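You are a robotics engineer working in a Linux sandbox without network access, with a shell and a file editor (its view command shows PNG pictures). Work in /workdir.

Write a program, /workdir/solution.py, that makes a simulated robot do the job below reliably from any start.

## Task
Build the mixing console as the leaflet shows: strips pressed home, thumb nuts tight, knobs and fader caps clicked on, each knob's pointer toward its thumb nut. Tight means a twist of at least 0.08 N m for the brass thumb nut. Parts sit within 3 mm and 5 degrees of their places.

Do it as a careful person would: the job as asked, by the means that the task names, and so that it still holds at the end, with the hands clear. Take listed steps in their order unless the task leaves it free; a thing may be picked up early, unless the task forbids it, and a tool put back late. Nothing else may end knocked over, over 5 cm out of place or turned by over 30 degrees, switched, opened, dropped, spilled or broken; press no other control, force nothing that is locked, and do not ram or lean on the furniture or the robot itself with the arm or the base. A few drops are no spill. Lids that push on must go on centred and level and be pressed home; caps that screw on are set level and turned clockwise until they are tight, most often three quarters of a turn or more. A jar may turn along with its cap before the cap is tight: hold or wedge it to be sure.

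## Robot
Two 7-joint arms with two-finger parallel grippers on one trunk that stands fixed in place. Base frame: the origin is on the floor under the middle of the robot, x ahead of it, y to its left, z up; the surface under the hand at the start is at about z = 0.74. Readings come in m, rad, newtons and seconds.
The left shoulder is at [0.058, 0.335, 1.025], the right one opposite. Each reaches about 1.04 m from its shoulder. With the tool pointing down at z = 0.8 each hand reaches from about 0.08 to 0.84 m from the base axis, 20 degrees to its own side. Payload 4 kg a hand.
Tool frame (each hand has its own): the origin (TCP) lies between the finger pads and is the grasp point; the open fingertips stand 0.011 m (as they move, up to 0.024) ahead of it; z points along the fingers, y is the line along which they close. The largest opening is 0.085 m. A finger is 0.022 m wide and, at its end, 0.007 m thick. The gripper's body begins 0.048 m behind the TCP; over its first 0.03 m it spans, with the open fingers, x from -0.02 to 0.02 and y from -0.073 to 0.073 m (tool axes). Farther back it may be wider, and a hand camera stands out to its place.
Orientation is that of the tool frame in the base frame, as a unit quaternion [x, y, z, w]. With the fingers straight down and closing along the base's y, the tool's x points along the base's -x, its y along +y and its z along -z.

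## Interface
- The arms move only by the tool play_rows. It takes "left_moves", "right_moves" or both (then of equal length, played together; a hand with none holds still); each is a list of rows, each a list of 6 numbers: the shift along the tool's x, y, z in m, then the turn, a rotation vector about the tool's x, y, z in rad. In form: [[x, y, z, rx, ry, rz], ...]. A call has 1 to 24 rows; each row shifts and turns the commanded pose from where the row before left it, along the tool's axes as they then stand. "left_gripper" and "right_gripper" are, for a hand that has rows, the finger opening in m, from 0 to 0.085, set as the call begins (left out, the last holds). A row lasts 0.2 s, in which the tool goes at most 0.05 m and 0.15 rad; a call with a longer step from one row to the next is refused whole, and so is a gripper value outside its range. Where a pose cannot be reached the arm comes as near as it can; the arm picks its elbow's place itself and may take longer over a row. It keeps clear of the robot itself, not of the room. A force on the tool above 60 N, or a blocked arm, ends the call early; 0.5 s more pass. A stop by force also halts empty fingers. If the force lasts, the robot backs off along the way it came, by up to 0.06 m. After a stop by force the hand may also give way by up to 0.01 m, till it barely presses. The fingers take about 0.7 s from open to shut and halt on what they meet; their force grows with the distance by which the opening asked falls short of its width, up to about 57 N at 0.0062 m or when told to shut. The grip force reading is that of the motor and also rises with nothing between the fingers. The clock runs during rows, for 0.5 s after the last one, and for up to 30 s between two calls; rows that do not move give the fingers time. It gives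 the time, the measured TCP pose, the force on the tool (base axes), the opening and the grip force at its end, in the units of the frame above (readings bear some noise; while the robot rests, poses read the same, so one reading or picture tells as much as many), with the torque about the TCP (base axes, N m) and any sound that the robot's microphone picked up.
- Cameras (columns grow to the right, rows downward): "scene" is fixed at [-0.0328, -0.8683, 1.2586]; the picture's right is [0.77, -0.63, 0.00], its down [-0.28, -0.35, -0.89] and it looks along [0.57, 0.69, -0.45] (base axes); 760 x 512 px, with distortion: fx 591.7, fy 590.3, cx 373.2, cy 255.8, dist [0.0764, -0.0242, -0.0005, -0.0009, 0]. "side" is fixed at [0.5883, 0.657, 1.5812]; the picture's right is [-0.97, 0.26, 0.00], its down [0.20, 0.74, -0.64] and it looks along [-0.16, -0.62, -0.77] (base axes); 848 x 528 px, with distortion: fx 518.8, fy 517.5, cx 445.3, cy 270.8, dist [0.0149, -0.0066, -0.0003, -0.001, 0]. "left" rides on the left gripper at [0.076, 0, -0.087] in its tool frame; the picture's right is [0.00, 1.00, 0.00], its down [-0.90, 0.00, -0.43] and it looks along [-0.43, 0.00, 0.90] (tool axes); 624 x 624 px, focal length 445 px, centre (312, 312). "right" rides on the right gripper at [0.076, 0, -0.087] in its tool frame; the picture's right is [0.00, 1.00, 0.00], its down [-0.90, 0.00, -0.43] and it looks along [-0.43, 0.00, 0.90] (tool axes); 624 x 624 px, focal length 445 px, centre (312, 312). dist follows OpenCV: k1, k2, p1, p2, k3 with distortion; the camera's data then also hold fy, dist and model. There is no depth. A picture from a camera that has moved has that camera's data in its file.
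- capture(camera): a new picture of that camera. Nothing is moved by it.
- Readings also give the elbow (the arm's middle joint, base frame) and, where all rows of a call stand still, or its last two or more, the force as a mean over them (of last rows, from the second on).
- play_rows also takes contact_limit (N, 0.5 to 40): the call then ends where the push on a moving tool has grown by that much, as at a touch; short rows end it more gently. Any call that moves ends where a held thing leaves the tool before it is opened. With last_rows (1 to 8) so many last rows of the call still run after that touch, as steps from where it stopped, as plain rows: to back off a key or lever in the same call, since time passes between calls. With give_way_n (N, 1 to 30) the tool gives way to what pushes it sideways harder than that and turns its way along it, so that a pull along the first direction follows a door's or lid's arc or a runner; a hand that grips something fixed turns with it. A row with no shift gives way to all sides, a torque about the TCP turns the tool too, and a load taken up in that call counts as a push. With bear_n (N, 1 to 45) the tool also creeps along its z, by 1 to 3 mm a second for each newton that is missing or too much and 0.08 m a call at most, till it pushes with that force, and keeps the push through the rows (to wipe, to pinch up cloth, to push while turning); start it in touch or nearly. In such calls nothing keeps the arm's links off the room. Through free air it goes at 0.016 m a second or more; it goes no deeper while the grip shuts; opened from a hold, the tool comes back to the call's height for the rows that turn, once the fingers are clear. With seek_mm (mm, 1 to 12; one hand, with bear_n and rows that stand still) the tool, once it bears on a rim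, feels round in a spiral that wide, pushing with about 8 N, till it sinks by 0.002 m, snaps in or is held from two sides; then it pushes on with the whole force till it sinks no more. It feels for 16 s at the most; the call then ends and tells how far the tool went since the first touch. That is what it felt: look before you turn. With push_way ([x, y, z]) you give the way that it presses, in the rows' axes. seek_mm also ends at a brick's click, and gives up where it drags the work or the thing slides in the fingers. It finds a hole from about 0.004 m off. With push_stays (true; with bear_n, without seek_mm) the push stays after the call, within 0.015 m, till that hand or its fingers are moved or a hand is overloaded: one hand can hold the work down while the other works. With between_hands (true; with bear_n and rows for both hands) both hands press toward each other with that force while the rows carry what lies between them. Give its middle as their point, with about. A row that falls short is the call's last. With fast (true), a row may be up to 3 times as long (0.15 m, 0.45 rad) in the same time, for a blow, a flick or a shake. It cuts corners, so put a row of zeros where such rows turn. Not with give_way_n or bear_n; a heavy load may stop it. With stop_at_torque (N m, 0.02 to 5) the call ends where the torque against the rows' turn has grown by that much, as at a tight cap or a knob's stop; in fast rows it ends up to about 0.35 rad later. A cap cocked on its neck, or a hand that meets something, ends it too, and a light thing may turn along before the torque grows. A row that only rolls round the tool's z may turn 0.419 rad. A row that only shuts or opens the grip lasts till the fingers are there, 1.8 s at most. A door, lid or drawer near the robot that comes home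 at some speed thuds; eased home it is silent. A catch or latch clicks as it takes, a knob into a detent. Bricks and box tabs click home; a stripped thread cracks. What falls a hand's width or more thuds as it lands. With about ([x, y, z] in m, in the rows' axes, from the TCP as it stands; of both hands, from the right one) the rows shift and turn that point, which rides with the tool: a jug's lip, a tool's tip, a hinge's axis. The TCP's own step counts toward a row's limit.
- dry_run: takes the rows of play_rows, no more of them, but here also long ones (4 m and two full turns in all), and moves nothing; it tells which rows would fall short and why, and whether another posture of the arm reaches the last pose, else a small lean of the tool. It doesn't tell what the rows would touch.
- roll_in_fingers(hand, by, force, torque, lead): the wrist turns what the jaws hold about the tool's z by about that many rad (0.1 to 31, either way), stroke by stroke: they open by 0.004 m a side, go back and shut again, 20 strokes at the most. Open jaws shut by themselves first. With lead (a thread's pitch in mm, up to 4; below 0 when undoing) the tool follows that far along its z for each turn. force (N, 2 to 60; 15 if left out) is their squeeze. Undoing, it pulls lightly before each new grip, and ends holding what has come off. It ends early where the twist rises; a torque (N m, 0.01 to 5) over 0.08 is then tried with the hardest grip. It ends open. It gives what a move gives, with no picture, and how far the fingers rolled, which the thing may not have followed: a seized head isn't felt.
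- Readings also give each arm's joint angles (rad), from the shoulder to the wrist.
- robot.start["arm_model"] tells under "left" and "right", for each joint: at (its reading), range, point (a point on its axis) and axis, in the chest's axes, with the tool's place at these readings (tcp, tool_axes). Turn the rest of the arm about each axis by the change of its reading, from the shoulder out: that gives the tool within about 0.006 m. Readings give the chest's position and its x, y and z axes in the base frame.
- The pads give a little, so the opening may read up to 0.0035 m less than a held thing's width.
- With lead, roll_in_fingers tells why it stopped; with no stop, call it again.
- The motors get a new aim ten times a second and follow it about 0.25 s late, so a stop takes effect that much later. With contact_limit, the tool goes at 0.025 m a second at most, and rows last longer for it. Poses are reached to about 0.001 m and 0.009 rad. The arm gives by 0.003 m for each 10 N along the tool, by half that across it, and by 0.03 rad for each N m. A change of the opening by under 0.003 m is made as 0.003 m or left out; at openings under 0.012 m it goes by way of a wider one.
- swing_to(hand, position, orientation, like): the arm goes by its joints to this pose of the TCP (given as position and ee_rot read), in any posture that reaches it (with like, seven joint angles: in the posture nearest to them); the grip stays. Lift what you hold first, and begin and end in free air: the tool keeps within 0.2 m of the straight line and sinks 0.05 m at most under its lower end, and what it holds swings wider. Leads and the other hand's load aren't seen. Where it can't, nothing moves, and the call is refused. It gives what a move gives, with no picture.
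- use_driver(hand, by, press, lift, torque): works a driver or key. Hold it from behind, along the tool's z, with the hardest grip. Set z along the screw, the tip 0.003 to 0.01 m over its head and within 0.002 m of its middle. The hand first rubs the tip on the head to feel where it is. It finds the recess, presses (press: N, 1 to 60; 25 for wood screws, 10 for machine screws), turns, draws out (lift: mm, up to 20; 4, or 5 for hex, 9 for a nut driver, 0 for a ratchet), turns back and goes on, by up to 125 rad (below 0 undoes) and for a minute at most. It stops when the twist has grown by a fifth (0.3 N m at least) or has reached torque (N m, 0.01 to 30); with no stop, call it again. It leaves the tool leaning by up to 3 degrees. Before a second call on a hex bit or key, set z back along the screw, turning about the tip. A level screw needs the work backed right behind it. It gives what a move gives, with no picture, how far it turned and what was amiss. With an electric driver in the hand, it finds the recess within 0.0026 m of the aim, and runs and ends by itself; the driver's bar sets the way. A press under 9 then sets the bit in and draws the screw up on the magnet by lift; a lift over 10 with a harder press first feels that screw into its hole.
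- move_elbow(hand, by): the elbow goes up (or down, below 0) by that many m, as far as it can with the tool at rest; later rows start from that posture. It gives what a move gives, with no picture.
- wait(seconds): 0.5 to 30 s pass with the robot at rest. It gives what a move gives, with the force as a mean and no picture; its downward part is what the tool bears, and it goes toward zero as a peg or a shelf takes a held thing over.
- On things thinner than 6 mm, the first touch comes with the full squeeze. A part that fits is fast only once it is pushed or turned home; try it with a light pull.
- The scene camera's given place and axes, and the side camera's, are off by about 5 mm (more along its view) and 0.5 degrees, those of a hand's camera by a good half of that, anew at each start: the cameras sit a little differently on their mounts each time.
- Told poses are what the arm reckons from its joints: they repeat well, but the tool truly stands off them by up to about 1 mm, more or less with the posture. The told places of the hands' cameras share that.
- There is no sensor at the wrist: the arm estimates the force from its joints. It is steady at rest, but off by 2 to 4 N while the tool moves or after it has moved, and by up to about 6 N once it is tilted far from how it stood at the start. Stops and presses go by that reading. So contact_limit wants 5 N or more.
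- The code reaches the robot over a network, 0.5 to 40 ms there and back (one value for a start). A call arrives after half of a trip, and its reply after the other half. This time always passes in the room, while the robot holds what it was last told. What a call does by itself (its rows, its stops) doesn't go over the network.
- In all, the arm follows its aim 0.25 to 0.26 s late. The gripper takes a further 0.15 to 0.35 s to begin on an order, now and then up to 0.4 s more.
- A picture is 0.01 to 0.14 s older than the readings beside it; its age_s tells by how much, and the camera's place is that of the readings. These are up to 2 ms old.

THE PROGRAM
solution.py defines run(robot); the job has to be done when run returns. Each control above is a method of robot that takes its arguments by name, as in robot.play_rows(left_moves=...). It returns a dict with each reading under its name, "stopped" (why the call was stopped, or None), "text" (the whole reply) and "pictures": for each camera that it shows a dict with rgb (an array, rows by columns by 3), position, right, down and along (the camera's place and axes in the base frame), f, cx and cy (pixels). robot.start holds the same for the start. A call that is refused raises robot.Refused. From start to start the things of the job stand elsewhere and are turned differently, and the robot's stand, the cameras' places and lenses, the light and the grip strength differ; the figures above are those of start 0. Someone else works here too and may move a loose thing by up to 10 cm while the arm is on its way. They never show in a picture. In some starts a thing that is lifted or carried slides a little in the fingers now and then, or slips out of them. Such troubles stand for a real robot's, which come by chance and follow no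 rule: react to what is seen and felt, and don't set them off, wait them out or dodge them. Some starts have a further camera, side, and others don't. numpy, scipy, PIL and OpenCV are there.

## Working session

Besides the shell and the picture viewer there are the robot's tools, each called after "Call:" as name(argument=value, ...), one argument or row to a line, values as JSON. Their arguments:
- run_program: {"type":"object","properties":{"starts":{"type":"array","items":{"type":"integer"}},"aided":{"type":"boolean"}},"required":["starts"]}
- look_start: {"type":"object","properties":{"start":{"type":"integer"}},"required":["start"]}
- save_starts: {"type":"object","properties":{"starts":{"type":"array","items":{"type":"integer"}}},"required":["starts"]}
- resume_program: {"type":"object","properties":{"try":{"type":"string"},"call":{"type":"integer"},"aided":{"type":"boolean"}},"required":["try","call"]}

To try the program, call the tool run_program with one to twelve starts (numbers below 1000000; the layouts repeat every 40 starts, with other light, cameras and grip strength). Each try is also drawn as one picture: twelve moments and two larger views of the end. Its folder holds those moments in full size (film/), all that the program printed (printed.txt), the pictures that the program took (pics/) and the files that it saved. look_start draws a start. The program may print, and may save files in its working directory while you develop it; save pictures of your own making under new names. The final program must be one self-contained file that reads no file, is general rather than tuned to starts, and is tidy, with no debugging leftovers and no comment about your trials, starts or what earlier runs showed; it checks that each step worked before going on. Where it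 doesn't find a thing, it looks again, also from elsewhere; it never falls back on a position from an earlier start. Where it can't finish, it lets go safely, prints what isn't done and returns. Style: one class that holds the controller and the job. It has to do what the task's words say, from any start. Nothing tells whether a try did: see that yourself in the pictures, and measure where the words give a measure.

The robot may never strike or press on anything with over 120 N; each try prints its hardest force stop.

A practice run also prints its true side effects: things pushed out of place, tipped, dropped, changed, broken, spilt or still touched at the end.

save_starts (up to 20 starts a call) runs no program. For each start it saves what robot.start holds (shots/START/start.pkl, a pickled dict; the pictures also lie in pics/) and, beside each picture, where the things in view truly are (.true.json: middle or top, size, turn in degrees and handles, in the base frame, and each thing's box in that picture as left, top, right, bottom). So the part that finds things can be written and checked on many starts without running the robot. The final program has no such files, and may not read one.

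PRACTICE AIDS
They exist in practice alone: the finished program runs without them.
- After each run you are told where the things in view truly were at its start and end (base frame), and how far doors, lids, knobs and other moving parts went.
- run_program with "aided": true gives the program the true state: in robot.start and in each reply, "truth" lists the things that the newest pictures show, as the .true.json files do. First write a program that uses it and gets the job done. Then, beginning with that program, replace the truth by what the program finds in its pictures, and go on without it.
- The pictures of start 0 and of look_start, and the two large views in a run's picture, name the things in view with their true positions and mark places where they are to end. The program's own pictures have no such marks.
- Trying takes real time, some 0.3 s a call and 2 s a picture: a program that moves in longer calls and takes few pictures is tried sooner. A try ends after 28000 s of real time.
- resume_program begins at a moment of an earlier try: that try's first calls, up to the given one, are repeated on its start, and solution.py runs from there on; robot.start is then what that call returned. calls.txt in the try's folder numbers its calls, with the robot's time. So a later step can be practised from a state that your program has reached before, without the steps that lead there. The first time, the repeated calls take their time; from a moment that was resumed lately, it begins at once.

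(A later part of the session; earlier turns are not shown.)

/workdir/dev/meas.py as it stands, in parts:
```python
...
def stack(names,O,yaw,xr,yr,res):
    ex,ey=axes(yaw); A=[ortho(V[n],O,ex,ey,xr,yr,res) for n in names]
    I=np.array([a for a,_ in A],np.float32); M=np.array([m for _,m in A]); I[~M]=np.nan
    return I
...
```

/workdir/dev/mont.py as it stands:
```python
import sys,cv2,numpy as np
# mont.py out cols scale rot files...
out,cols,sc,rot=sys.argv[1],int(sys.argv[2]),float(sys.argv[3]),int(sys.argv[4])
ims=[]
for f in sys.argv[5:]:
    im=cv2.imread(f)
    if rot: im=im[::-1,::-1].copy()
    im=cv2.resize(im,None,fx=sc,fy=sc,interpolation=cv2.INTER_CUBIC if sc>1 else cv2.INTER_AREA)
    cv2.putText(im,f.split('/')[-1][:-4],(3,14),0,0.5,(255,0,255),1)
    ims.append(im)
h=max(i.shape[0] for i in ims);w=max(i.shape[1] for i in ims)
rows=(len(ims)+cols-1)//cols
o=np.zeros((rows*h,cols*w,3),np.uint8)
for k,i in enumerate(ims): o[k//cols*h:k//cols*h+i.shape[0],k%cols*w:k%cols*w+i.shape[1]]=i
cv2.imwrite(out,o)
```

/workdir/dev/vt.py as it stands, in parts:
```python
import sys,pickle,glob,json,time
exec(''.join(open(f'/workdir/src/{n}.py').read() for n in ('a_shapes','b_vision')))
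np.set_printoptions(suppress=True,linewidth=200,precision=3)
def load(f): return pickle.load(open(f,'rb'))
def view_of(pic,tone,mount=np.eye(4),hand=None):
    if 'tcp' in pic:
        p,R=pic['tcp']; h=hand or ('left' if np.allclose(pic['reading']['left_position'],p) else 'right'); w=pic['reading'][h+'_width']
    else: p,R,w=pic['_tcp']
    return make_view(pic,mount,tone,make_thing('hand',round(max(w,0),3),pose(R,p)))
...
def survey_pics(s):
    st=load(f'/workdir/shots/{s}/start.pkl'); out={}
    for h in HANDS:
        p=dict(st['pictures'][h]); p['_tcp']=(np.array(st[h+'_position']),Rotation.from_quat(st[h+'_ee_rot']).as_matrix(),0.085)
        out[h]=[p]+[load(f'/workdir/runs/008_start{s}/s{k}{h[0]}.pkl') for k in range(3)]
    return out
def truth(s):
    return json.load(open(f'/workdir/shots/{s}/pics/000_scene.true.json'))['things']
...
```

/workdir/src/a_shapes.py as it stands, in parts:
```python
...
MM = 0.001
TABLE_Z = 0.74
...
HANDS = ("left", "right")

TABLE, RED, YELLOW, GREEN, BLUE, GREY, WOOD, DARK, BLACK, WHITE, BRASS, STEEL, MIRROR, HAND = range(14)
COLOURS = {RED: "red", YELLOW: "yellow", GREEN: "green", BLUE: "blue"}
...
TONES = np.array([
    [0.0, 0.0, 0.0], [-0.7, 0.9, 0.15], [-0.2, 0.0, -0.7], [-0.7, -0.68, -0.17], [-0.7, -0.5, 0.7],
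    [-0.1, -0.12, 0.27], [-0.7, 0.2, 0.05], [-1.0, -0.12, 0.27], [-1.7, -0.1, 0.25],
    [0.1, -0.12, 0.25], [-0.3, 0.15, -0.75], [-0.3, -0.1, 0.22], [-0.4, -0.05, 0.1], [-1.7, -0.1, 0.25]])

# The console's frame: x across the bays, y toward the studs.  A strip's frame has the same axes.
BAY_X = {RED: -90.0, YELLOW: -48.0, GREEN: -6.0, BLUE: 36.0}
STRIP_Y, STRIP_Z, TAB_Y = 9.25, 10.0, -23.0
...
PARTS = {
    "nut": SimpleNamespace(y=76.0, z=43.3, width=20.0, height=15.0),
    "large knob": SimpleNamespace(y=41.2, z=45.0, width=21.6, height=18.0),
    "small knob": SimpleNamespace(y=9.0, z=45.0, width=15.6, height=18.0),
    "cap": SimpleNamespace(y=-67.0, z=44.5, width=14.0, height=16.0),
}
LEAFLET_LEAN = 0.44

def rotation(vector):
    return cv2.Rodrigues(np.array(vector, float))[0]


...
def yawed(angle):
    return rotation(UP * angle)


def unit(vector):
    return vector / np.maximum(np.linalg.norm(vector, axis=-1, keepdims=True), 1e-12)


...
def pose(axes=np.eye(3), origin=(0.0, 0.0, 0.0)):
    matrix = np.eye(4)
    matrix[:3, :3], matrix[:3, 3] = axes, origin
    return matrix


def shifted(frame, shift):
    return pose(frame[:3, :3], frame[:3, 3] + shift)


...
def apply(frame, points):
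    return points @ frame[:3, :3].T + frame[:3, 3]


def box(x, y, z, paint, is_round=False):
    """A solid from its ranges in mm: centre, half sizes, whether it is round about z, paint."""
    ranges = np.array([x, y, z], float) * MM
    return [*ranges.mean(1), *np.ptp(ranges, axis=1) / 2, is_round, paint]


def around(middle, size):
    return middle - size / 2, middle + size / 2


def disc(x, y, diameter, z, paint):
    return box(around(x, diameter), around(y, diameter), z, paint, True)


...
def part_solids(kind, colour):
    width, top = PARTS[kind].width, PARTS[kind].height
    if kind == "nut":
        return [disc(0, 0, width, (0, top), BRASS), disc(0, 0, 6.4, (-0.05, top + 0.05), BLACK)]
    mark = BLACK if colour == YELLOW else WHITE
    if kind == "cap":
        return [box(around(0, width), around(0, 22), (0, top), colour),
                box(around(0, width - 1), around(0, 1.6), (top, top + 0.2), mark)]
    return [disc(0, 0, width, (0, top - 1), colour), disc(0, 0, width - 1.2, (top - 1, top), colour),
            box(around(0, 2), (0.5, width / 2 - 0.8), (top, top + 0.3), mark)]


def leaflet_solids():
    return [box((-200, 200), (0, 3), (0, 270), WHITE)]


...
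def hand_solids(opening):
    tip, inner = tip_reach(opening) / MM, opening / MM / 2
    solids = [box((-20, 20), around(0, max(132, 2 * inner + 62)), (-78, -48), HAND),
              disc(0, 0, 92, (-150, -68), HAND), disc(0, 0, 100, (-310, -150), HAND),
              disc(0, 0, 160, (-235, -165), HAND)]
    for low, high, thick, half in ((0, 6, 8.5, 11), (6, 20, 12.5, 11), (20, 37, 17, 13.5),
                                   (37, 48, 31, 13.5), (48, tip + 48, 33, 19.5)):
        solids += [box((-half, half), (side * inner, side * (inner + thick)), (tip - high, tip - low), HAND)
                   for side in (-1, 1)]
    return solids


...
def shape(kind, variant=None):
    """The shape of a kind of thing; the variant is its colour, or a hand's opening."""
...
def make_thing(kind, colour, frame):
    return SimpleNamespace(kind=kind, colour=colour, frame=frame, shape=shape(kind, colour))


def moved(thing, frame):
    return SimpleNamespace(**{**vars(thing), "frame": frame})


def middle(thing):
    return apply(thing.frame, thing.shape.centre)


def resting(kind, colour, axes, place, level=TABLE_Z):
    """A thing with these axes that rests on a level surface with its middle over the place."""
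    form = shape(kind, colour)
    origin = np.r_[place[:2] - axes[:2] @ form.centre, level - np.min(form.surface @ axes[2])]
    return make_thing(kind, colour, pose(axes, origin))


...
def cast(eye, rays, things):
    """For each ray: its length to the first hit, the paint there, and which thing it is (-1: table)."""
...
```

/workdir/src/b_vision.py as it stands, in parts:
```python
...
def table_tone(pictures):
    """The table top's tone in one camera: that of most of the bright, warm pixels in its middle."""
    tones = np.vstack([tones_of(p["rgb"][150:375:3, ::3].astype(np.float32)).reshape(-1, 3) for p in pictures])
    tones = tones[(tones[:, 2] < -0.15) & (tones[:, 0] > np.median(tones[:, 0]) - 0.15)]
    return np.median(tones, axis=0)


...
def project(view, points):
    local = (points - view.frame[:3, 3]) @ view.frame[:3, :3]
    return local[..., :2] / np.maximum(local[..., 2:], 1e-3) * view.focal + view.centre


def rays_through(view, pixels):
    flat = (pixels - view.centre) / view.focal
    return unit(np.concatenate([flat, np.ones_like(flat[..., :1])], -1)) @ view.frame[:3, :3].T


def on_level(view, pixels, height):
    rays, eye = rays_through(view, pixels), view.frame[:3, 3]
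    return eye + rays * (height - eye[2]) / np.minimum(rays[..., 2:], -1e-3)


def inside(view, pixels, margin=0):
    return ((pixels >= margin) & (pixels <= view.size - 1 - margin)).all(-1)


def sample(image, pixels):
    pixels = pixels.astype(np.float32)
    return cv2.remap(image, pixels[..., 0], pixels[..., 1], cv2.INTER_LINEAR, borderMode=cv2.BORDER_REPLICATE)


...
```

```bash
cd /workdir; python3 - <<'EOF'
import re
s=open('src/a_shapes.py').read()
s=s.replace('''    "nut": SimpleNamespace(y=76.0, z=43.3, width=20.0, height=15.0),
    "large knob": SimpleNamespace(y=41.2, z=45.0, width=21.6, height=18.0),
    "small knob": SimpleNamespace(y=9.0, z=45.0, width=15.6, height=18.0),
    "cap": SimpleNamespace(y=-67.0, z=44.5, width=14.0, height=16.0),''','''    "nut": SimpleNamespace(y=76.0, z=43.3, width=20.4, height=15.0),
    "large knob": SimpleNamespace(y=41.2, z=45.0, width=22.0, height=17.8),
    "small knob": SimpleNamespace(y=9.0, z=45.0, width=16.0, height=17.8),
    "cap": SimpleNamespace(y=-67.0, z=44.5, width=14.0, height=15.8),''')
s=s.replace('''        return [disc(0, 0, width, (0, top), BRASS), disc(0, 0, 6.4, (-0.05, top + 0.05), BLACK)]''','''        return [disc(0, 0, width, (2.6, top - 0.3), BRASS), disc(0, 0, width - 5, (0, 2.6), BRASS),
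                disc(0, 0, 6.2, (-0.05, top), BLACK)]''')
s=s.replace('''around(0, 22), (0, top), colour),
                box(around(0, width - 1), around(0, 1.6), (top, top + 0.2), mark)]''','''around(0, 23.8), (0, top), colour),
                box(around(0, 12.4), around(0, 2), (top, top + 0.2), mark)]''')
s=s.replace('''    return [disc(0, 0, width, (0, top - 1), colour), disc(0, 0, width - 1.2, (top - 1, top), colour),
            box(around(0, 2), (0.5, width / 2 - 0.8), (top, top + 0.3), mark)]''','''    return [disc(0, 0, width, (0, top - 1.2), colour), disc(0, 0, width - 0.8, (top - 1.2, top), colour),
            box(around(0, 2), (0.8, width / 2 - 0.6), (top, top + 0.4), mark)]''')
s=s.replace('''              disc(0, 0, 160, (-235, -165), HAND)]''','''              disc(0, 0, 160, (-235, -165), HAND), box((30, 98), (-23, 23), (-125, -87), HAND)]''')
open('src/a_shapes.py','w').write(s)
EOF
cat > src/c_find.py <<'EOF'


# How strongly a pixel of each sort (table, own colour, other colour, grey, wood, dark) speaks for a paint.
EVIDENCE = {GREY: (-1.5, -1, -2, 1.5, -1, 0.4), MIRROR: (-0.3, -1, -2, 1.2, -1, 0.5), STEEL: (-0.5, -1, -1, 1, -1, 0),
            WOOD: (-1, -2, -2, -1, 2, 0), DARK: (-2, -1, -1, -0.3, -0.5, 1), BLACK: (-1, -0.3, -0.3, 0.3, -0.3, 1),
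            WHITE: (0, -1, -1, 0.5, -1, -1), **{colour: (-2, 5, -3, -1, -1, -0.7) for colour in COLOURS}}
STRIP_LIE = np.radians(84)


@lru_cache(maxsize=None)
def evidence_table():
    table = np.zeros((HAND + 1, DARK + 1))
    for paint, (plain, own, other, *rest) in EVIDENCE.items():
        table[paint] = [plain, *(own if colour == paint else other for colour in COLOURS), *rest]
    return table


def patch(view, points, count):
    """About so many pixels, in a grid that covers the points as the view shows them."""
    pixels = project(view, points)
    low, high = np.clip(pixels.min(0), 0, view.size - 1), np.clip(pixels.max(0), 0, view.size - 1)
    step = max(0.7, np.sqrt(np.prod(high - low) / count))
    grid = np.meshgrid(*(np.arange(a, b + 0.01, step) for a, b in zip(low, high)))
    return np.stack(grid, -1), step


def scorer(view, points, others, count=2500):
    """A function that tells how well a thing near the points explains the view, in square centimetres."""
    pixels, step = patch(view, points, count)
    eye, pixels = view.frame[:3, 3], pixels.reshape(-1, 2)
    rays, sorts = rays_through(view, pixels), view.sorts[tuple(np.round(pixels).astype(int).T[::-1])]
    free_length, behind, _ = cast(eye, rays, [view.hand, *others])
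    table = evidence_table()

    def score(thing):
        length, paint, owner = cast(eye, rays, [thing])
        shown = (owner == 0) & (length < free_length)
        gain = table[paint[shown], sorts[shown]] - np.maximum(table[behind[shown], sorts[shown]], 0)
        return float(gain @ (length[shown] * step / view.focal * 100) ** 2)
    return score


def cube(centre, half):
    return centre + np.array(list(product((-1, 1), repeat=3))) * half


def blobs(view, colour):
    """The patches of a colour: their outlines, areas, centres, and the middles of their thickest parts."""
    mask = cv2.morphologyEx((view.sorts == colour).astype(np.uint8), cv2.MORPH_CLOSE, np.ones((3, 3), np.uint8))
    found = []
    for outline in cv2.findContours(mask, cv2.RETR_EXTERNAL, cv2.CHAIN_APPROX_SIMPLE)[0]:
        moments = cv2.moments(cv2.convexHull(outline))
        if cv2.contourArea(outline) < 25:
            continue
        left, top, width, height = cv2.boundingRect(outline)
        depth = cv2.distanceTransform(np.pad(mask[top:top + height, left:left + width], 1), cv2.DIST_L2, 3)
        found.append(SimpleNamespace(
            view=view, colour=colour, outline=outline[:, 0].astype(float), area=moments["m00"], thickness=2 * depth.max(),
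            centre=np.array([moments["m10"], moments["m01"]]) / moments["m00"],
            core=np.argwhere(depth >= 0.75 * depth.max()).mean(0)[::-1] + [left - 1, top - 1]))
    return found


def scale_at(view, point):
    """The size in m of a pixel at a point."""
    return (point - view.frame[:3, 3]) @ view.frame[:3, 2] / view.focal


def find_console(views):
    """The console, from any two of its coloured bay labels that lie the right way apart."""
    guesses = []
    for view in views:
        labels = [(colour, on_level(view, blob.centre, TABLE_Z + 50.5 * MM), blob.area)
                  for colour in COLOURS for blob in blobs(view, colour)]
        labels = [(colour, place) for colour, place, area in labels if 250e-6 < area * scale_at(view, place) ** 2 < 800e-6]
        for (first, a), (second, b) in combinations(labels, 2):
            if first != second and abs(np.linalg.norm(b - a) - (BAY_X[second] - BAY_X[first]) * MM) < 5 * MM:
                axes = yawed(np.arctan2(b[1] - a[1], b[0] - a[0]))
                label = np.array([(BAY_X[first] + BAY_X[second]) / 2, -91.7, 50.5]) * MM
                guess = make_thing("console", None, pose(axes, (a + b) / 2 - axes @ label))
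                guesses.append((scorer(view, apply(guess.frame, guess.shape.corners), [])(guess), guess))
    score, console = max(guesses, key=lambda guess: guess[0], default=(0, None))
    return console if score > 100 else None


def find_leaflet(views, others):
    """The leaflet, from the line along which its white board stands on the table."""
    cell, half = 4 * MM, 170
    plan = np.stack([*np.meshgrid(*[np.arange(-half, half + 1) * cell] * 2), np.full((2 * half + 1,) * 2, TABLE_Z)], -1)
    plan[..., 0] += 0.7
    total, seen = np.zeros(plan.shape[:2], np.float32), np.zeros(plan.shape[:2], np.float32)
    for view in views:
        pixels, eye = project(view, plan), view.frame[:3, 3]
        shown = inside(view, pixels)
        shown[shown] = cast(eye, unit(plan[shown] - eye), [view.hand, *others])[2] < 0
        white = (view.sorts == GREY) & (view.tones[..., 0] > -0.45)
        total += shown * sample(white.astype(np.float32) - (view.sorts == TABLE), pixels)
        seen += shown
    whiteness, best = total / np.maximum(seen, 1), (1.1, None)
    x, y = np.meshgrid(*[np.arange(-65, 66) * cell] * 2)
    for yaw in np.radians(np.arange(-180, 0.1, 1.5)):
        across, back = np.abs(x * np.cos(yaw) + y * np.sin(yaw)), y * np.cos(yaw) - x * np.sin(yaw)
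        board = (across < LEAFLET_WIDTH / 2) & (np.abs(back - 0.008) < 0.008)
        front = (across < LEAFLET_WIDTH / 2) & (np.abs(back + 0.008) < 0.008)
        beside = (np.abs(across - LEAFLET_WIDTH / 2 - 0.02) < 0.02) & (np.abs(back - 0.008) < 0.008)
        pattern = (board / board.sum() - 0.4 * front / front.sum() - 0.6 * beside / beside.sum()).astype(np.float32)
        _, score, _, (column, row) = cv2.minMaxLoc(cv2.filter2D(whiteness, -1, pattern, borderType=cv2.BORDER_CONSTANT))
        if score > best[0]:
            best = score, make_thing("leaflet", None, pose(yawed(yaw) @ rotation([-LEAFLET_LEAN, 0, 0]), plan[row, column]))
    return best[1]


def strip_at(colour, lie, yaw, pixel, view):
    """A strip that stands or lies on the table with its tab at a pixel."""
    strip = resting("strip", colour, yawed(yaw) @ rotation([0, lie, 0]), np.zeros(2))
    tab = apply(strip.frame, np.array([0, TAB_Y, 56]) * MM)
    return moved(strip, shifted(strip.frame, on_level(view, pixel, tab[2]) - tab))


def climb(thing, score, step, turn):
    """Slides and turns a thing on its level for as long as its score rises."""
    best = score(thing)
    for share in (1, 1, 0.5, 0.5, 0.25):
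        for x, y, yaw in np.vstack([np.eye(3), -np.eye(3)]) * [step, step, turn] * share:
            pivot = middle(thing)
            shift = pivot - yawed(yaw) @ pivot + [x, y, 0]
            other = moved(thing, pose(yawed(yaw), shift) @ thing.frame)
            value = score(other)
            if value > best:
                best, thing = value, other
    return thing


def find_strip(views, colour, others):
    """A loose strip, from the patches of its colour that may be its tab."""
    guesses = []
    for view in views:
        eye = view.frame[:3, 3]
        for blob in blobs(view, colour):
            place = on_level(view, blob.core, TABLE_Z + 35 * MM)
            size = scale_at(view, place)
            near = view.sorts[tuple(np.round(patch(view, cube(place, 0.025), 400)[0]).astype(int).T[::-1])]
            if (not 4 * MM < blob.thickness * size < 30 * MM or np.isin(near, (GREY, DARK)).mean() < 0.1
                    or cast(eye, unit(place - eye)[None], [view.hand, *others])[0][0] < np.linalg.norm(place - eye)):
                continue
            score = scorer(view, cube(place, [0.125, 0.125, 0.035]), others, 3000)
            for lie in (0, -STRIP_LIE, STRIP_LIE):
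                strips = [strip_at(colour, lie, yaw, blob.core, view) for yaw in np.radians(np.arange(0, 360, 12))]
                guesses.append(max(((score(strip), strip, score) for strip in strips), key=lambda guess: guess[0]))
    best = (25, None)
    for _, strip, score in sorted(guesses, key=lambda guess: -guess[0])[:5]:
        strip = climb(strip, score, 4 * MM, 0.05)
        scores = [scorer(view, cube(middle(strip), [0.1, 0.1, 0.035]), others)(strip) for view in views]
        best = max(best, (sum(scores), strip), key=lambda guess: guess[0])
    return best[1]
EOF
sed -i 's/^LEAFLET_LEAN = 0.44/LEAFLET_WIDTH, LEAFLET_HEIGHT, LEAFLET_LEAN = 0.4, 0.27, 0.44/' src/a_shapes.py
sed -i "s/('a_shapes','b_vision')/('a_shapes','b_vision','c_find')/" dev/vt.py
cat > dev/t5.py <<'EOF'
exec(open('/workdir/dev/vt.py').read())
ims=[]
for s in map(int,sys.argv[1:]):
    P=survey_pics(s); V=[]; T={t['name']:t for t in truth(s)}
    for h in HANDS:
        tone=table_tone(P[h]); V+=[view_of(p,tone) for p in P[h]]
    t0=time.time(); con=find_console(V); t=T['console frame']
    yaw=lambda th:np.degrees(np.arctan2(-th.frame[0,1],th.frame[1,1]))
    print(s,'console',np.round((middle(con)-t['centre'])*1000,1),round(yaw(con)-t['yaw'],1),'%.1fs'%(time.time()-t0),end=' ')
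    t0=time.time(); lf=find_leaflet(V,[con]); print('leaflet',None if lf is None else (lf.frame[:3,3],round(yaw(lf),1)),'%.1fs'%(time.time()-t0))
    known=[con]+([lf] if lf else []); t0=time.time()
    for c,n in COLOURS.items():
        st=find_strip(V,c,known); t=T[n+' channel strip']
        print('    ',n,None if st is None else (np.round((middle(st)-t['centre'])*1000).tolist(),int((yaw(st)-t['yaw']+180)%360-180),round(st.frame[2,0]),t['tilt']),end='')
        if st: known.append(st)
    print(' %.1fs'%(time.time()-t0))
    pickle.dump([(k.kind,k.colour,k.frame) for k in known],open(f'dev/known{s}.pkl','wb'))
EOF
python3 dev/t5.py 0 1 2 3 4 5 6 7 8 9 10 11
```

```text
0 console [ 1.2  2.6 -0.5] -0.2 0.1s leaflet (array([ 0.82, -0.06,  0.74]), np.float64(-90.0)) 1.2s
     red ([385.0, 332.0, -0.0], -1, 1, 84)     yellow ([2.0, 0.0, 0.0], 0, 0, 0)     green ([1.0, 1.0, -0.0], 1, 1, 84)     blue ([2.0, 3.0, 0.0], -1, 0, 0) 8.2s
1 console [ 0.7 -0.3 -0.5] 0.2 0.2s leaflet (array([0.816, 0.048, 0.74 ]), np.float64(-91.5)) 1.2s
     red ([1.0, -1.0, 0.0], 0, 0, 0)     yellow ([1.0, 4.0, 0.0], 0, 0, 0)     green ([2.0, 5.0, -0.0], 0, 1, 84)     blue ([2.0, 1.0, -0.0], 0, 1, 84) 9.5s
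2 console [-2.2 -1.4 -0.5] -0.2 0.1s leaflet (array([ 0.768, -0.004,  0.74 ]), np.float64(-90.0)) 1.1s
     red ([-1.0, 0.0, -0.0], 0, 1, 84)     yellow ([1.0, 0.0, 0.0], 0, 0, 0)     green ([2.0, -1.0, 0.0], 0, 0, 0)     blue ([-2.0, -2.0, 0.0], 0, 0, 0) 7.6s
3 console [-0.9  7.  -0.5] 0.7 0.2s leaflet (array([ 0.812, -0.044,  0.74 ]), np.float64(-91.5)) 1.1s
     red ([-5.0, 8.0, -0.0], 0, 1, 84)     yellow ([-3.0, 2.0, 0.0], 0, 0, 0)     green ([-4.0, 3.0, -0.0], 0, 1, 84)     blue ([-2.0, 4.0, 0.0], 0, 0, 0) 7.9s
4 console [ 1.  -1.5 -0.5] -0.2 0.1s leaflet (array([0.728, 0.024, 0.74 ]), np.float64(-90.0)) 1.0s
     red ([531.0, 248.0, -0.0], 68, 1, 84)     yellow ([2.0, 6.0, 0.0], 0, 0, 0)     green ([2.0, 2.0, -0.0], 0, 1, 84)     blue ([1.0, -0.0, 0.0], 0, 0, 0) 6.9s
5 console [-2.2 -0.9 -0.5] 0.4 0.1s leaflet (array([ 0.768, -0.084,  0.74 ]), np.float64(-93.0)) 1.1s
     red ([-1.0, 0.0, -0.0], 0, 1, 84)     yellow ([2.0, 2.0, 0.0], 1, 0, 0)     green ([-5.0, 3.0, -0.0], 7, 1, 84)     blue ([-4.0, -0.0, 0.0], 0, 0, 0) 7.7s
6 console [-3.3 -2.3 -0.5] -0.2 0.1s leaflet (array([ 0.684, -0.068,  0.74 ]), np.float64(-90.0)) 1.1s
     red ([-6.0, -3.0, 0.0], 0, 0, 0)     yellow ([0.0, 1.0, 0.0], 0, 0, 0)     green ([1.0, 2.0, 0.0], 0, 0, 0)     blue ([-4.0, -2.0, 0.0], 0, 0, 0) 8.4s
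7 console [-2.9  2.6 -0.5] 0.4 0.1s leaflet (array([0.716, 0.008, 0.74 ]), np.float64(-90.0)) 1.1s
     red ([382.0, 268.0, -0.0], 49, 1, 84)     yellow ([-2.0, 1.0, 0.0], 0, 0, 0)     green ([-1.0, -3.0, -0.0], 0, 1, 84)     blue ([-3.0, 2.0, 0.0], -1, 0, 0) 6.7s
8 console [-1.5  2.9 -0.5] 0.3 0.2s leaflet (array([0.804, 0.048, 0.74 ]), np.float64(-90.0)) 1.2s
     red ([-0.0, 5.0, -0.0], 0, 1, 84)     yellow ([2.0, 0.0, -0.0], 3, 1, 84)     green ([-0.0, 1.0, -0.0], 0, 1, 84)     blue ([-0.0, 3.0, -0.0], 0, 1, 84) 6.0s
9 console [ 0.3  2.8 -0.5] 0.2 0.1s leaflet (array([0.74 , 0.048, 0.74 ]), np.float64(-87.0)) 1.1s
     red ([1.0, 5.0, 0.0], 0, 0, 0)     yellow ([-4.0, 2.0, 0.0], 0, 0, 0)     green ([-5.0, 3.0, 0.0], 0, 0, 0)     blue ([-2.0, 4.0, 0.0], 0, 0, 0) 10.8s
10 console [-4.8 -4.  -0.5] -0.1 0.2s leaflet (array([0.856, 0.024, 0.74 ]), np.float64(-90.0)) 1.1s
     red ([625.0, 85.0, -0.0], -35, 1, 84)     yellow ([4.0, 2.0, 0.0], 0, 0, 0)     green ([1.0, 1.0, -0.0], -1, 1, 84)     blue ([-4.0, -5.0, 0.0], 0, 0, 0) 7.8s
11 console [ 2.9  2.1 -0.5] 0.2 0.3s leaflet (array([0.812, 0.1  , 0.74 ]), np.float64(-94.5)) 1.2s
     red ([1.0, 2.0, 0.0], 0, 0, 0)     yellow ([4.0, 5.0, -0.0], 0, 1, 84)     green ([6.0, 2.0, 0.0], 0, 0, 0)     blue ([1.0, 3.0, 0.0], 0, 0, 0) 9.1s
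```

```bash
cd /workdir; cat > dev/t6.py <<'EOF'
exec(open('/workdir/dev/vt.py').read())
ims=[]
for s in map(int,sys.argv[1:]):
    P=survey_pics(s); V=[]
    for h in HANDS:
        tone=table_tone(P[h]); V+=[view_of(p,tone) for p in P[h]]
    K=[make_thing(*k) for k in load(f'dev/known{s}.pkl')]
    lf=K[1]
    for v in (V[2],V[3],V[7],V[6]):
        im=v.rgb.astype(np.uint8)[:,:,::-1].copy()
        c=project(v,apply(lf.frame,np.array([[-.2,0,0],[.2,0,0],[.2,0,.27],[-.2,0,.27]])))
        cv2.polylines(im,[np.round(c*16).astype(np.int32)],True,(255,0,255),1,cv2.LINE_AA,4)
        ims.append(im[::-1,::-1][:400])
cv2.imwrite('dev/m.png',cv2.resize(np.vstack([np.hstack(ims[i:i+4]) for i in range(0,len(ims),4)]),None,fx=0.65,fy=0.65,interpolation=cv2.INTER_AREA))
EOF
python3 dev/t6.py 0 4 7 10
```

```text
(no output)
```

View /workdir/dev/m.png

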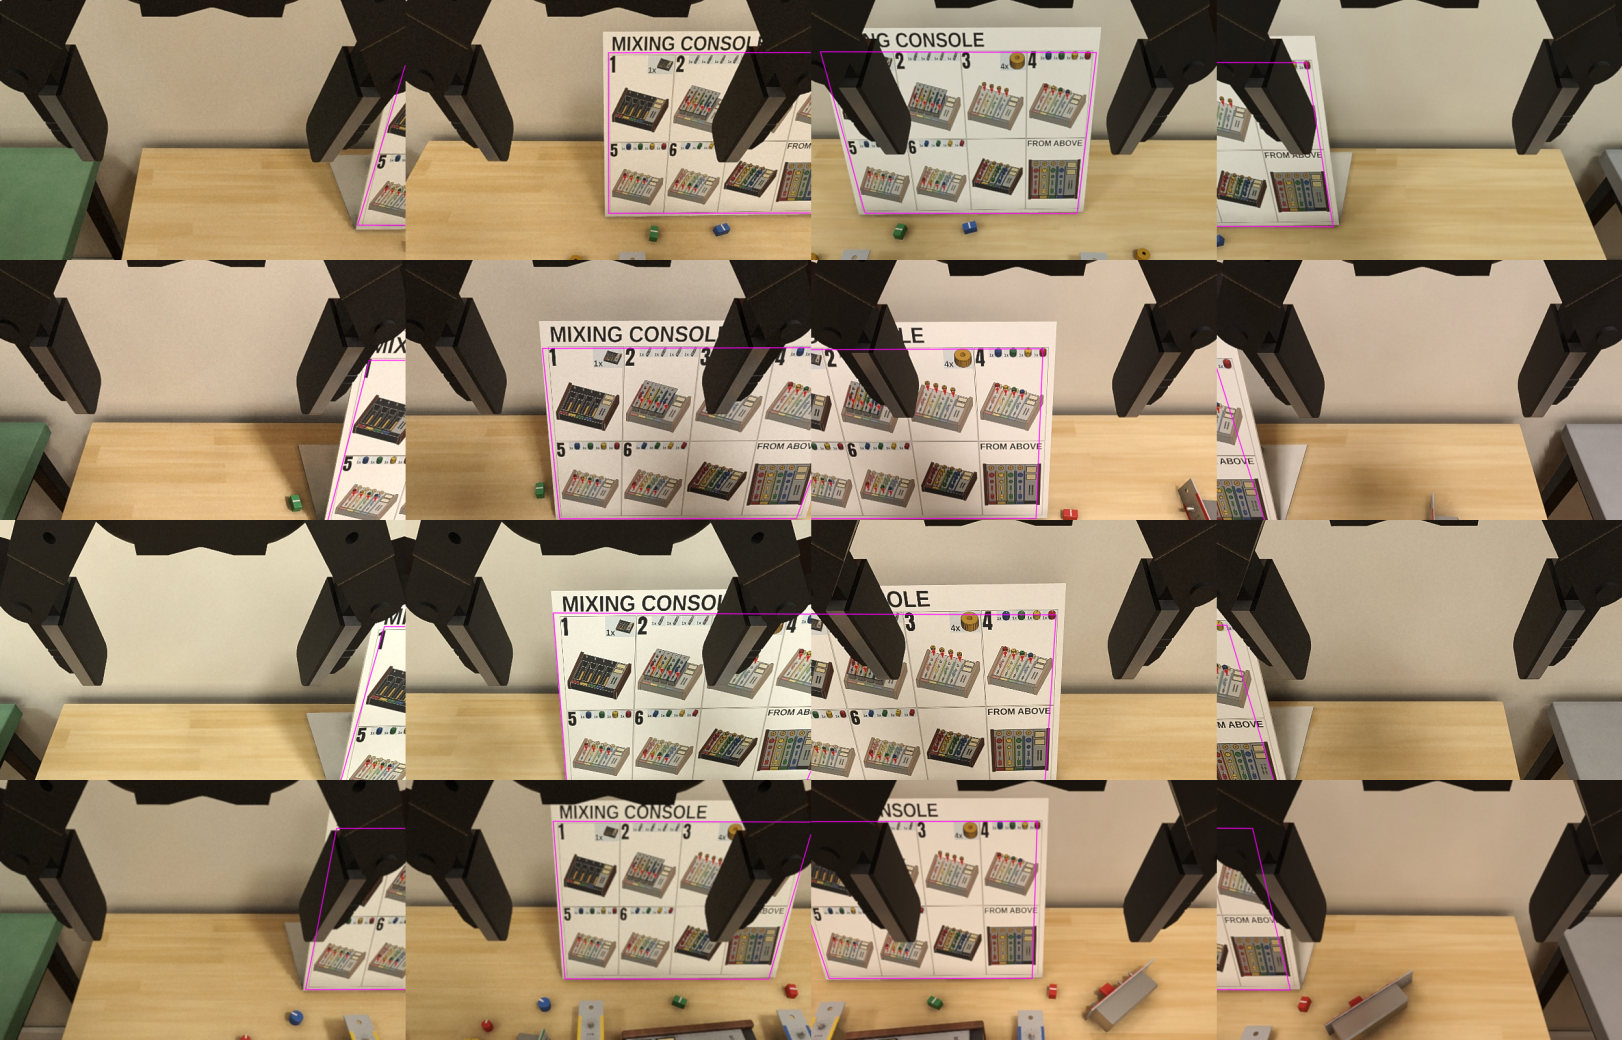

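```bash
cd /workdir; python3 - <<'EOF'
s=open('src/a_shapes.py').read()
s=s.replace("LEAFLET_WIDTH, LEAFLET_HEIGHT, LEAFLET_LEAN = 0.4, 0.27, 0.44","LEAFLET_WIDTH, LEAFLET_LEAN = 0.42, 0.44")
s=s.replace('''    return [box((-200, 200), (0, 3), (0, 270), WHITE)]''','''    """The board, and in steps the stand behind it."""
    return [box(around(0, LEAFLET_WIDTH / MM), (38 * step, 38 * step + 38), (18 * step, 297 - 32 * step), PAPER)
            for step in range(6)]''')
s=s.replace("BRASS, STEEL, MIRROR, HAND = range(14)","BRASS, STEEL, MIRROR, PAPER, HAND = range(15)")
s=s.replace("[-0.4, -0.05, 0.1], [-1.7, -0.1, 0.25]])","[-0.4, -0.05, 0.1],\n    [0.1, -0.12, 0.25], [-1.7, -0.1, 0.25]])")
open('src/a_shapes.py','w').write(s)
s=open('src/c_find.py').read()
s=s.replace("shown = (owner == 0) & (length < free_length)","shown = (owner == 0) & (length < free_length) & (behind != PAPER)")
s=s.replace('''            if (not 4 * MM < blob.thickness * size < 30 * MM or np.isin(near, (GREY, DARK)).mean() < 0.1
                    or cast(eye, unit(place - eye)[None], [view.hand, *others])[0][0] < np.linalg.norm(place - eye)):
                continue''','''            length, paint, _ = cast(eye, unit(place - eye)[None], [view.hand, *others])
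            if (not 4 * MM < blob.thickness * size < 30 * MM or np.isin(near, (GREY, DARK)).mean() < 0.1
                    or length[0] < np.linalg.norm(place - eye) or paint[0] == PAPER):
                continue''')
s+='''

def mismatch_meter(view, centre, others):
    """A function that tells how badly a small part at about this centre matches the view, from 0 up."""
    pixels, step = patch(view, cube(centre, 0.015), 1700)
    eye, rays = view.frame[:3, 3], rays_through(view, pixels.reshape(-1, 2))
    free_length, behind, _ = cast(eye, rays, [view.hand, *others])
    tones = sample(view.tones, pixels).reshape(-1, 3) * [0.25, 1, 1]
    usable = (free_length > np.linalg.norm(centre - eye)) & inside(view, pixels.reshape(-1, 2), 1)
    grounds = [behind == paint for paint in np.unique(behind[usable])]

    def mismatch(part):
        paint = cast(eye, rays, [part])[1]
        mark = np.isin(paint, (WHITE, BLACK))
        regions = [(paint != TABLE) & ~mark, mark, *((paint == TABLE) & ground for ground in grounds)]
        regions = np.stack([cv2.GaussianBlur(r.reshape(pixels.shape[:2]).astype(np.float32), (0, 0), max(0.4, 1.1 / step))
                            for r in regions], -1).reshape(len(rays), -1)[usable]
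        normal, seen = regions.T @ regions + 1e-3 * np.eye(regions.shape[1]), tones[usable]
        fills = np.linalg.solve(normal, regions.T @ seen)
        wanted = (TONES[np.bincount(paint[mark], minlength=1).argmax()] - TONES[part.colour or BRASS]) * [0.25, 1, 1]
        if (fills[1] - fills[0]) @ wanted < 0:
            fills[1] = fills[0]
        return float(np.sum((regions @ fills - seen) ** 2) / max(np.sum((seen - seen.mean(0)) ** 2), 1e-6))
    return mismatch


def part_guesses(blob, others):
    """For each kind of small part: how badly it matches a patch of colour at best, and in which pose."""
    view, guesses = blob.view, {}
    mismatch = mismatch_meter(view, on_level(view, blob.centre, TABLE_Z + 9 * MM), others)
    for kind in PARTS:
        if kind == "nut" and blob.colour != YELLOW:
            continue
        yaws = np.radians({"nut": [0], "cap": range(0, 180, 12)}.get(kind, range(0, 360, 12)))
        place = on_level(view, blob.centre, TABLE_Z + PARTS[kind].height * MM / 2)
        parts = [resting(kind, None if kind == "nut" else blob.colour, yawed(yaw), place) for yaw in yaws]
        part = climb(min(parts, key=mismatch), lambda other: -mismatch(other), 0.6 * MM, 0.1)
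        guesses[kind] = mismatch(part), part
    return guesses


def part_blobs(view, others):
    """The patches of colour that may be whole small parts on the table."""
    found, eye = [], view.frame[:3, 3]
    for colour in COLOURS:
        for blob in blobs(view, colour):
            blob.place = on_level(view, blob.centre, TABLE_Z + 9 * MM)
            size = scale_at(view, blob.place)
            if (140e-6 < blob.area * size ** 2 < 1000e-6 and np.ptp(blob.outline, axis=0).max() * size < 45 * MM
                    and inside(view, blob.outline, 2).all()
                    and np.mean(cast(eye, rays_through(view, blob.outline), [view.hand, *others])[0]
                                < np.linalg.norm(blob.place - eye)) < 0.15):
                found.append(blob)
    return found
'''
open('src/c_find.py','w').write(s)
EOF
python3 dev/t5.py 0 1 2 3 4 5 6 7 8 9 10 11 | cut -c1-190 | grep -v console
cat > dev/t7.py <<'EOF'
exec(open('/workdir/dev/vt.py').read())
for s in map(int,sys.argv[1:]):
    P=survey_pics(s); V=[]; T=truth(s)
    for h in HANDS:
        tone=table_tone(P[h]); V+=[view_of(p,tone) for p in P[h]]
    K=[make_thing(*k) for k in load(f'dev/known{s}.pkl')]
    t0=time.time(); B=[b for v in V for b in part_blobs(v,K)]
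    groups=[]
    for b in B:
        for g in groups:
            if g[0].colour==b.colour and np.linalg.norm(g[0].place-b.place)<0.016: g.append(b); break
        else: groups.append([b])
    print('start',s,len(B),len(groups))
    for g in groups:
        G=[part_guesses(b,K) for b in g]
        sc={k:np.mean([x[k][0] for x in G]) for k in G[0]}; k=min(sc,key=sc.get)
        t=min(T,key=lambda t:np.linalg.norm(t['centre']-g[0].place)); name=t['name'] if np.linalg.norm(t['centre']-g[0].place)<0.015 else '-'
        yaws=[int((np.degrees(np.arctan2(x[k][1].frame[1,0],x[k][1].frame[0,0]))-(t['yaw'] if name!='-' else 0)+180)%360-180) for x in G]
        tn=np.mean([sample(b.view.tones,(b.outline*0.6+b.centre*0.4)[None])[0].mean(0) for b in g],0)
        print('  ',COLOURS[g[0].colour][:3],g[0].place[:2].round(2),k,'|',name,'|',np.round(list(sc.values()),2),yaws,tn.round(2) if g[0].colour==YELLOW else '')
    print('  %.1fs'%(time.time()-t0))
EOF
python3 dev/t7.py 0 4 8
```

```text
     red ([2.0, 1.0, -0.0], 0, 1, 84)     yellow ([2.0, 0.0, 0.0], 0, 0, 0)     green ([1.0, 1.0, -0.0], 1, 1, 84)     blue ([2.0, 3.0, 0.0], -1, 0, 0) 8.3s
     red ([1.0, -1.0, 0.0], 0, 0, 0)     yellow ([1.0, 4.0, 0.0], 0, 0, 0)     green ([2.0, 5.0, -0.0], 0, 1, 84)     blue ([2.0, 1.0, -0.0], 0, 1, 84) 8.9s
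     red ([-1.0, 0.0, -0.0], 0, 1, 84)     yellow ([1.0, 0.0, 0.0], 0, 0, 0)     green ([2.0, -1.0, 0.0], 0, 0, 0)     blue ([-2.0, -2.0, 0.0], 0, 0, 0) 8.5s
     red ([-5.0, 8.0, -0.0], 0, 1, 84)     yellow ([-3.0, 2.0, 0.0], 0, 0, 0)     green ([-4.0, 3.0, -0.0], 0, 1, 84)     blue ([-2.0, 4.0, 0.0], 0, 0, 0) 7.9s
     red ([-1.0, 1.0, -0.0], -2, 1, 84)     yellow ([2.0, 4.0, 0.0], 0, 0, 0)     green ([2.0, 2.0, -0.0], 0, 1, 84)     blue ([1.0, -0.0, 0.0], 0, 0, 0) 7.1s
     red ([-1.0, 0.0, -0.0], 0, 1, 84)     yellow ([2.0, 2.0, 0.0], 1, 0, 0)     green ([-5.0, 3.0, -0.0], 7, 1, 84)     blue ([-4.0, -0.0, 0.0], 0, 0, 0) 8.4s
     red ([-6.0, -3.0, 0.0], 0, 0, 0)     yellow ([0.0, 1.0, 0.0], 0, 0, 0)     green ([1.0, 2.0, 0.0], 0, 0, 0)     blue ([-4.0, -2.0, 0.0], 0, 0, 0) 8.9s
     red ([-4.0, 3.0, -0.0], 0, 1, 84)     yellow ([-2.0, 1.0, 0.0], 0, 0, 0)     green ([-1.0, -3.0, -0.0], 0, 1, 84)     blue ([-3.0, 2.0, 0.0], -1, 0, 0) 7.0s
     red ([-0.0, 5.0, -0.0], 0, 1, 84)     yellow ([2.0, 0.0, -0.0], 3, 1, 84)     green ([-0.0, 1.0, -0.0], 0, 1, 84)     blue ([-0.0, 3.0, -0.0], 0, 1, 84) 6.3s
     red ([1.0, 5.0, 0.0], 0, 0, 0)     yellow ([-4.0, 2.0, 0.0], 0, 0, 0)     green ([-5.0, 3.0, 0.0], 0, 0, 0)     blue ([-2.0, 4.0, 0.0], 0, 0, 0) 10.9s
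     red ([-6.0, -2.0, -0.0], 0, 1, 84)     yellow ([4.0, 2.0, 0.0], 0, 0, 0)     green ([1.0, 1.0, -0.0], -1, 1, 84)     blue ([-4.0, -5.0, 0.0], 0, 0, 0) 8.0s
     red ([1.0, 2.0, 0.0], 0, 0, 0)     yellow ([4.0, 5.0, -0.0], 0, 1, 84)     green ([6.0, 2.0, 0.0], 0, 0, 0)     blue ([1.0, 3.0, 0.0], 0, 0, 0) 8.4s
start 0 46 16
   red [0.43 0.41] large knob | large red knob | [0.07 0.25 0.26] [3, -2] 
   red [0.4  0.23] small knob | small red knob | [0.43 0.06 0.44] [3, 4] 
   yel [0.71 0.19] nut | brass thumb nut | [0.07 0.23 0.14 0.22] [-16, -16, -16, -16, -16] [-0.76  0.22 -0.82]
   yel [0.61 0.28] nut | brass thumb nut | [0.05 0.17 0.14 0.22] [-91, -91, -91, -91] [-0.61  0.18 -0.78]
   yel [0.6  0.18] cap | - | [0.26 0.23 0.33 0.07] [60, 60, 62, 60] [-0.3   0.03 -0.77]
   gre [0.77 0.06] cap | - | [0.33 0.3  0.09] [74, 79, 82] 
   blu [0.43 0.35] large knob | large blue knob | [0.07 0.22 0.27] [0, -5] 
   blu [ 0.78 -0.06] cap | - | [0.22 0.36 0.06] [21, 14, 17] 
   red [ 0.41 -0.37] cap | - | [0.34 0.49 0.08] [158, 160] 
   yel [ 0.65 -0.45] small knob | small yellow knob | [0.17 0.34 0.06 0.31] [117, 171, 177] [-0.34  0.04 -0.81]
   yel [ 0.56 -0.33] nut | brass thumb nut | [0.07 0.18 0.15 0.23] [86, 86, 86] [-0.54  0.19 -0.74]
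   yel [ 0.52 -0.47] large knob | large yellow knob | [0.08 0.06 0.23 0.19] [121, 176] [-0.31  0.04 -0.79]
   gre [ 0.45 -0.19] large knob | large green knob | [0.08 0.21 0.28] [4, 0] 
   blu [ 0.6  -0.37] small knob | - | [0.43 0.07 0.38] [86, 82, 93, 84] 
   yel [ 0.73 -0.36] nut | brass thumb nut | [0.06 0.2  0.11 0.21] [-172, -172, -172] [-0.7   0.22 -0.81]
   gre [ 0.59 -0.53] small knob | small green knob | [0.44 0.1  0.44] [-3, 5] 
  6.2s
start 4 38 16
   yel [0.5  0.44] cap | - | [0.3  0.26 0.31 0.05] [141, 141] [-0.3   0.03 -0.76]
   gre [0.78 0.26] cap | - | [0.32 0.32 0.13] [94, 91, 96, 96] 
   blu [0.62 0.46] large knob | large blue knob | [0.07 0.25 0.24] [0, 2, 2] 
   blu [0.45 0.26] cap | - | [0.33 0.45 0.08] [0, 0] 
   red [0.48 0.5 ] small knob | small red knob | [0.4  0.06 0.41] [0] 
   red [0.33 0.17] large knob | large red knob | [0.28 0.47 0.45] [-3] 
   yel [0.57 0.52] nut | brass thumb nut | [0.05 0.16 0.16 0.25] [-135, -135] [-0.73  0.19 -0.78]
   yel [0.38 0.21] nut | brass thumb nut | [0.28 0.31 0.36 0.38] [51] [-0.1  -0.01 -0.38]
   red [ 0.73 -0.23] cap | - | [0.28 0.43 0.07] [170, 0, 173, -4] 
   yel [ 0.65 -0.28] small knob | small yellow knob | [0.2  0.37 0.06 0.33] [102, 105, 116, 98] [-0.46  0.06 -0.83]
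   yel [ 0.56 -0.26] large knob | large yellow knob | [0.1  0.07 0.3  0.25] [71, -179, 0, 19] [-0.36  0.04 -0.73]
   yel [ 0.42 -0.28] nut | brass thumb nut | [0.07 0.17 0.18 0.26] [139, 139] [-0.45  0.16 -0.69]
   gre [ 0.5  -0.29] small knob | small green knob | [0.45 0.12 0.45] [-10, -1] 
   gre [ 0.49 -0.34] large knob | large green knob | [0.12 0.27 0.33] [1, 4] 
   blu [ 0.55 -0.38] small knob | - | [0.45 0.12 0.39] [61, 69, 163] 
   yel [ 0.5  -0.46] nut | brass thumb nut | [0.06 0.17 0.13 0.23] [-105] [-0.38  0.12 -0.69]
  4.8s
start 8 42 16
   red [0.74 0.23] large knob | large red knob | [0.1  0.16 0.2 ] [-3, -1, -3, 1] 
   red [0.66 0.53] small knob | small red knob | [0.39 0.09 0.35] [3, 6, 0] 
   yel [0.72 0.32] nut | brass thumb nut | [0.08 0.23 0.11 0.23] [24, 24, 24, 24] [-0.72  0.22 -0.78]
   yel [0.7  0.19] nut | brass thumb nut | [0.09 0.24 0.12 0.25] [140, 140, 140] [-0.65  0.21 -0.78]
   yel [0.43 0.38] cap | - | [0.21 0.2  0.34 0.08] [74, 69] [-0.24  0.02 -0.75]
   gre [0.74 0.17] cap | - | [0.35 0.41 0.14] [137, 137, 139, 142] 
   blu [0.57 0.47] cap | - | [0.27 0.42 0.07] [46, 43, 45] 
   blu [0.75 0.46] large knob | large blue knob | [0.08 0.2  0.21] [0, -1, -2] 
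   red [ 0.43 -0.21] cap | - | [0.3  0.46 0.09] [41, 45] 
   yel [ 0.69 -0.19] small knob | small yellow knob | [0.17 0.36 0.05 0.32] [-92, 35, -79] [-0.36  0.05 -0.82]
   yel [ 0.51 -0.29] nut | brass thumb nut | [0.05 0.19 0.13 0.23] [-25, -25] [-0.71  0.28 -0.81]
   yel [ 0.78 -0.39] large knob | large yellow knob | [0.1  0.07 0.21 0.21] [-88, -113, -169] [-0.45  0.06 -0.86]
   yel [ 0.49 -0.5 ] nut | brass thumb nut | [0.05 0.16 0.1  0.22] [42] [-0.38  0.12 -0.69]
   gre [ 0.68 -0.48] large knob | large green knob | [0.12 0.2  0.28] [3, 3] 
   gre [ 0.39 -0.34] small knob | small green knob | [0.44 0.06 0.49] [5] 
   blu [ 0.53 -0.36] small knob | - | [0.41 0.09 0.39] [163, 169] 
  5.4s
```

```bash
cd /workdir; python3 dev/mont.py dev/m.png 2 1 1 shots/4/pics/000_left.png runs/008_start4/s0l.png; python3 - <<'EOF'
import json
for t in json.load(open('/workdir/shots/4/pics/000_scene.true.json'))['things'][:9]: print(t['name'],t['centre'],t['yaw'])
EOF
```

```text
console frame [0.476, 0.008, 0.772] -13.0
red channel strip [0.692, -0.45, 0.76] -90.0
yellow channel strip [0.593, 0.179, 0.772] -89.0
green channel strip [0.574, 0.328, 0.76] -111.0
blue channel strip [0.573, -0.162, 0.772] -89.0
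brass thumb nut [0.498, -0.456, 0.747] 105.0
brass thumb nut [0.414, -0.28, 0.747] -139.0
brass thumb nut [0.573, 0.519, 0.747] 135.0
brass thumb nut [0.375, 0.2, 0.747] -51.0
```

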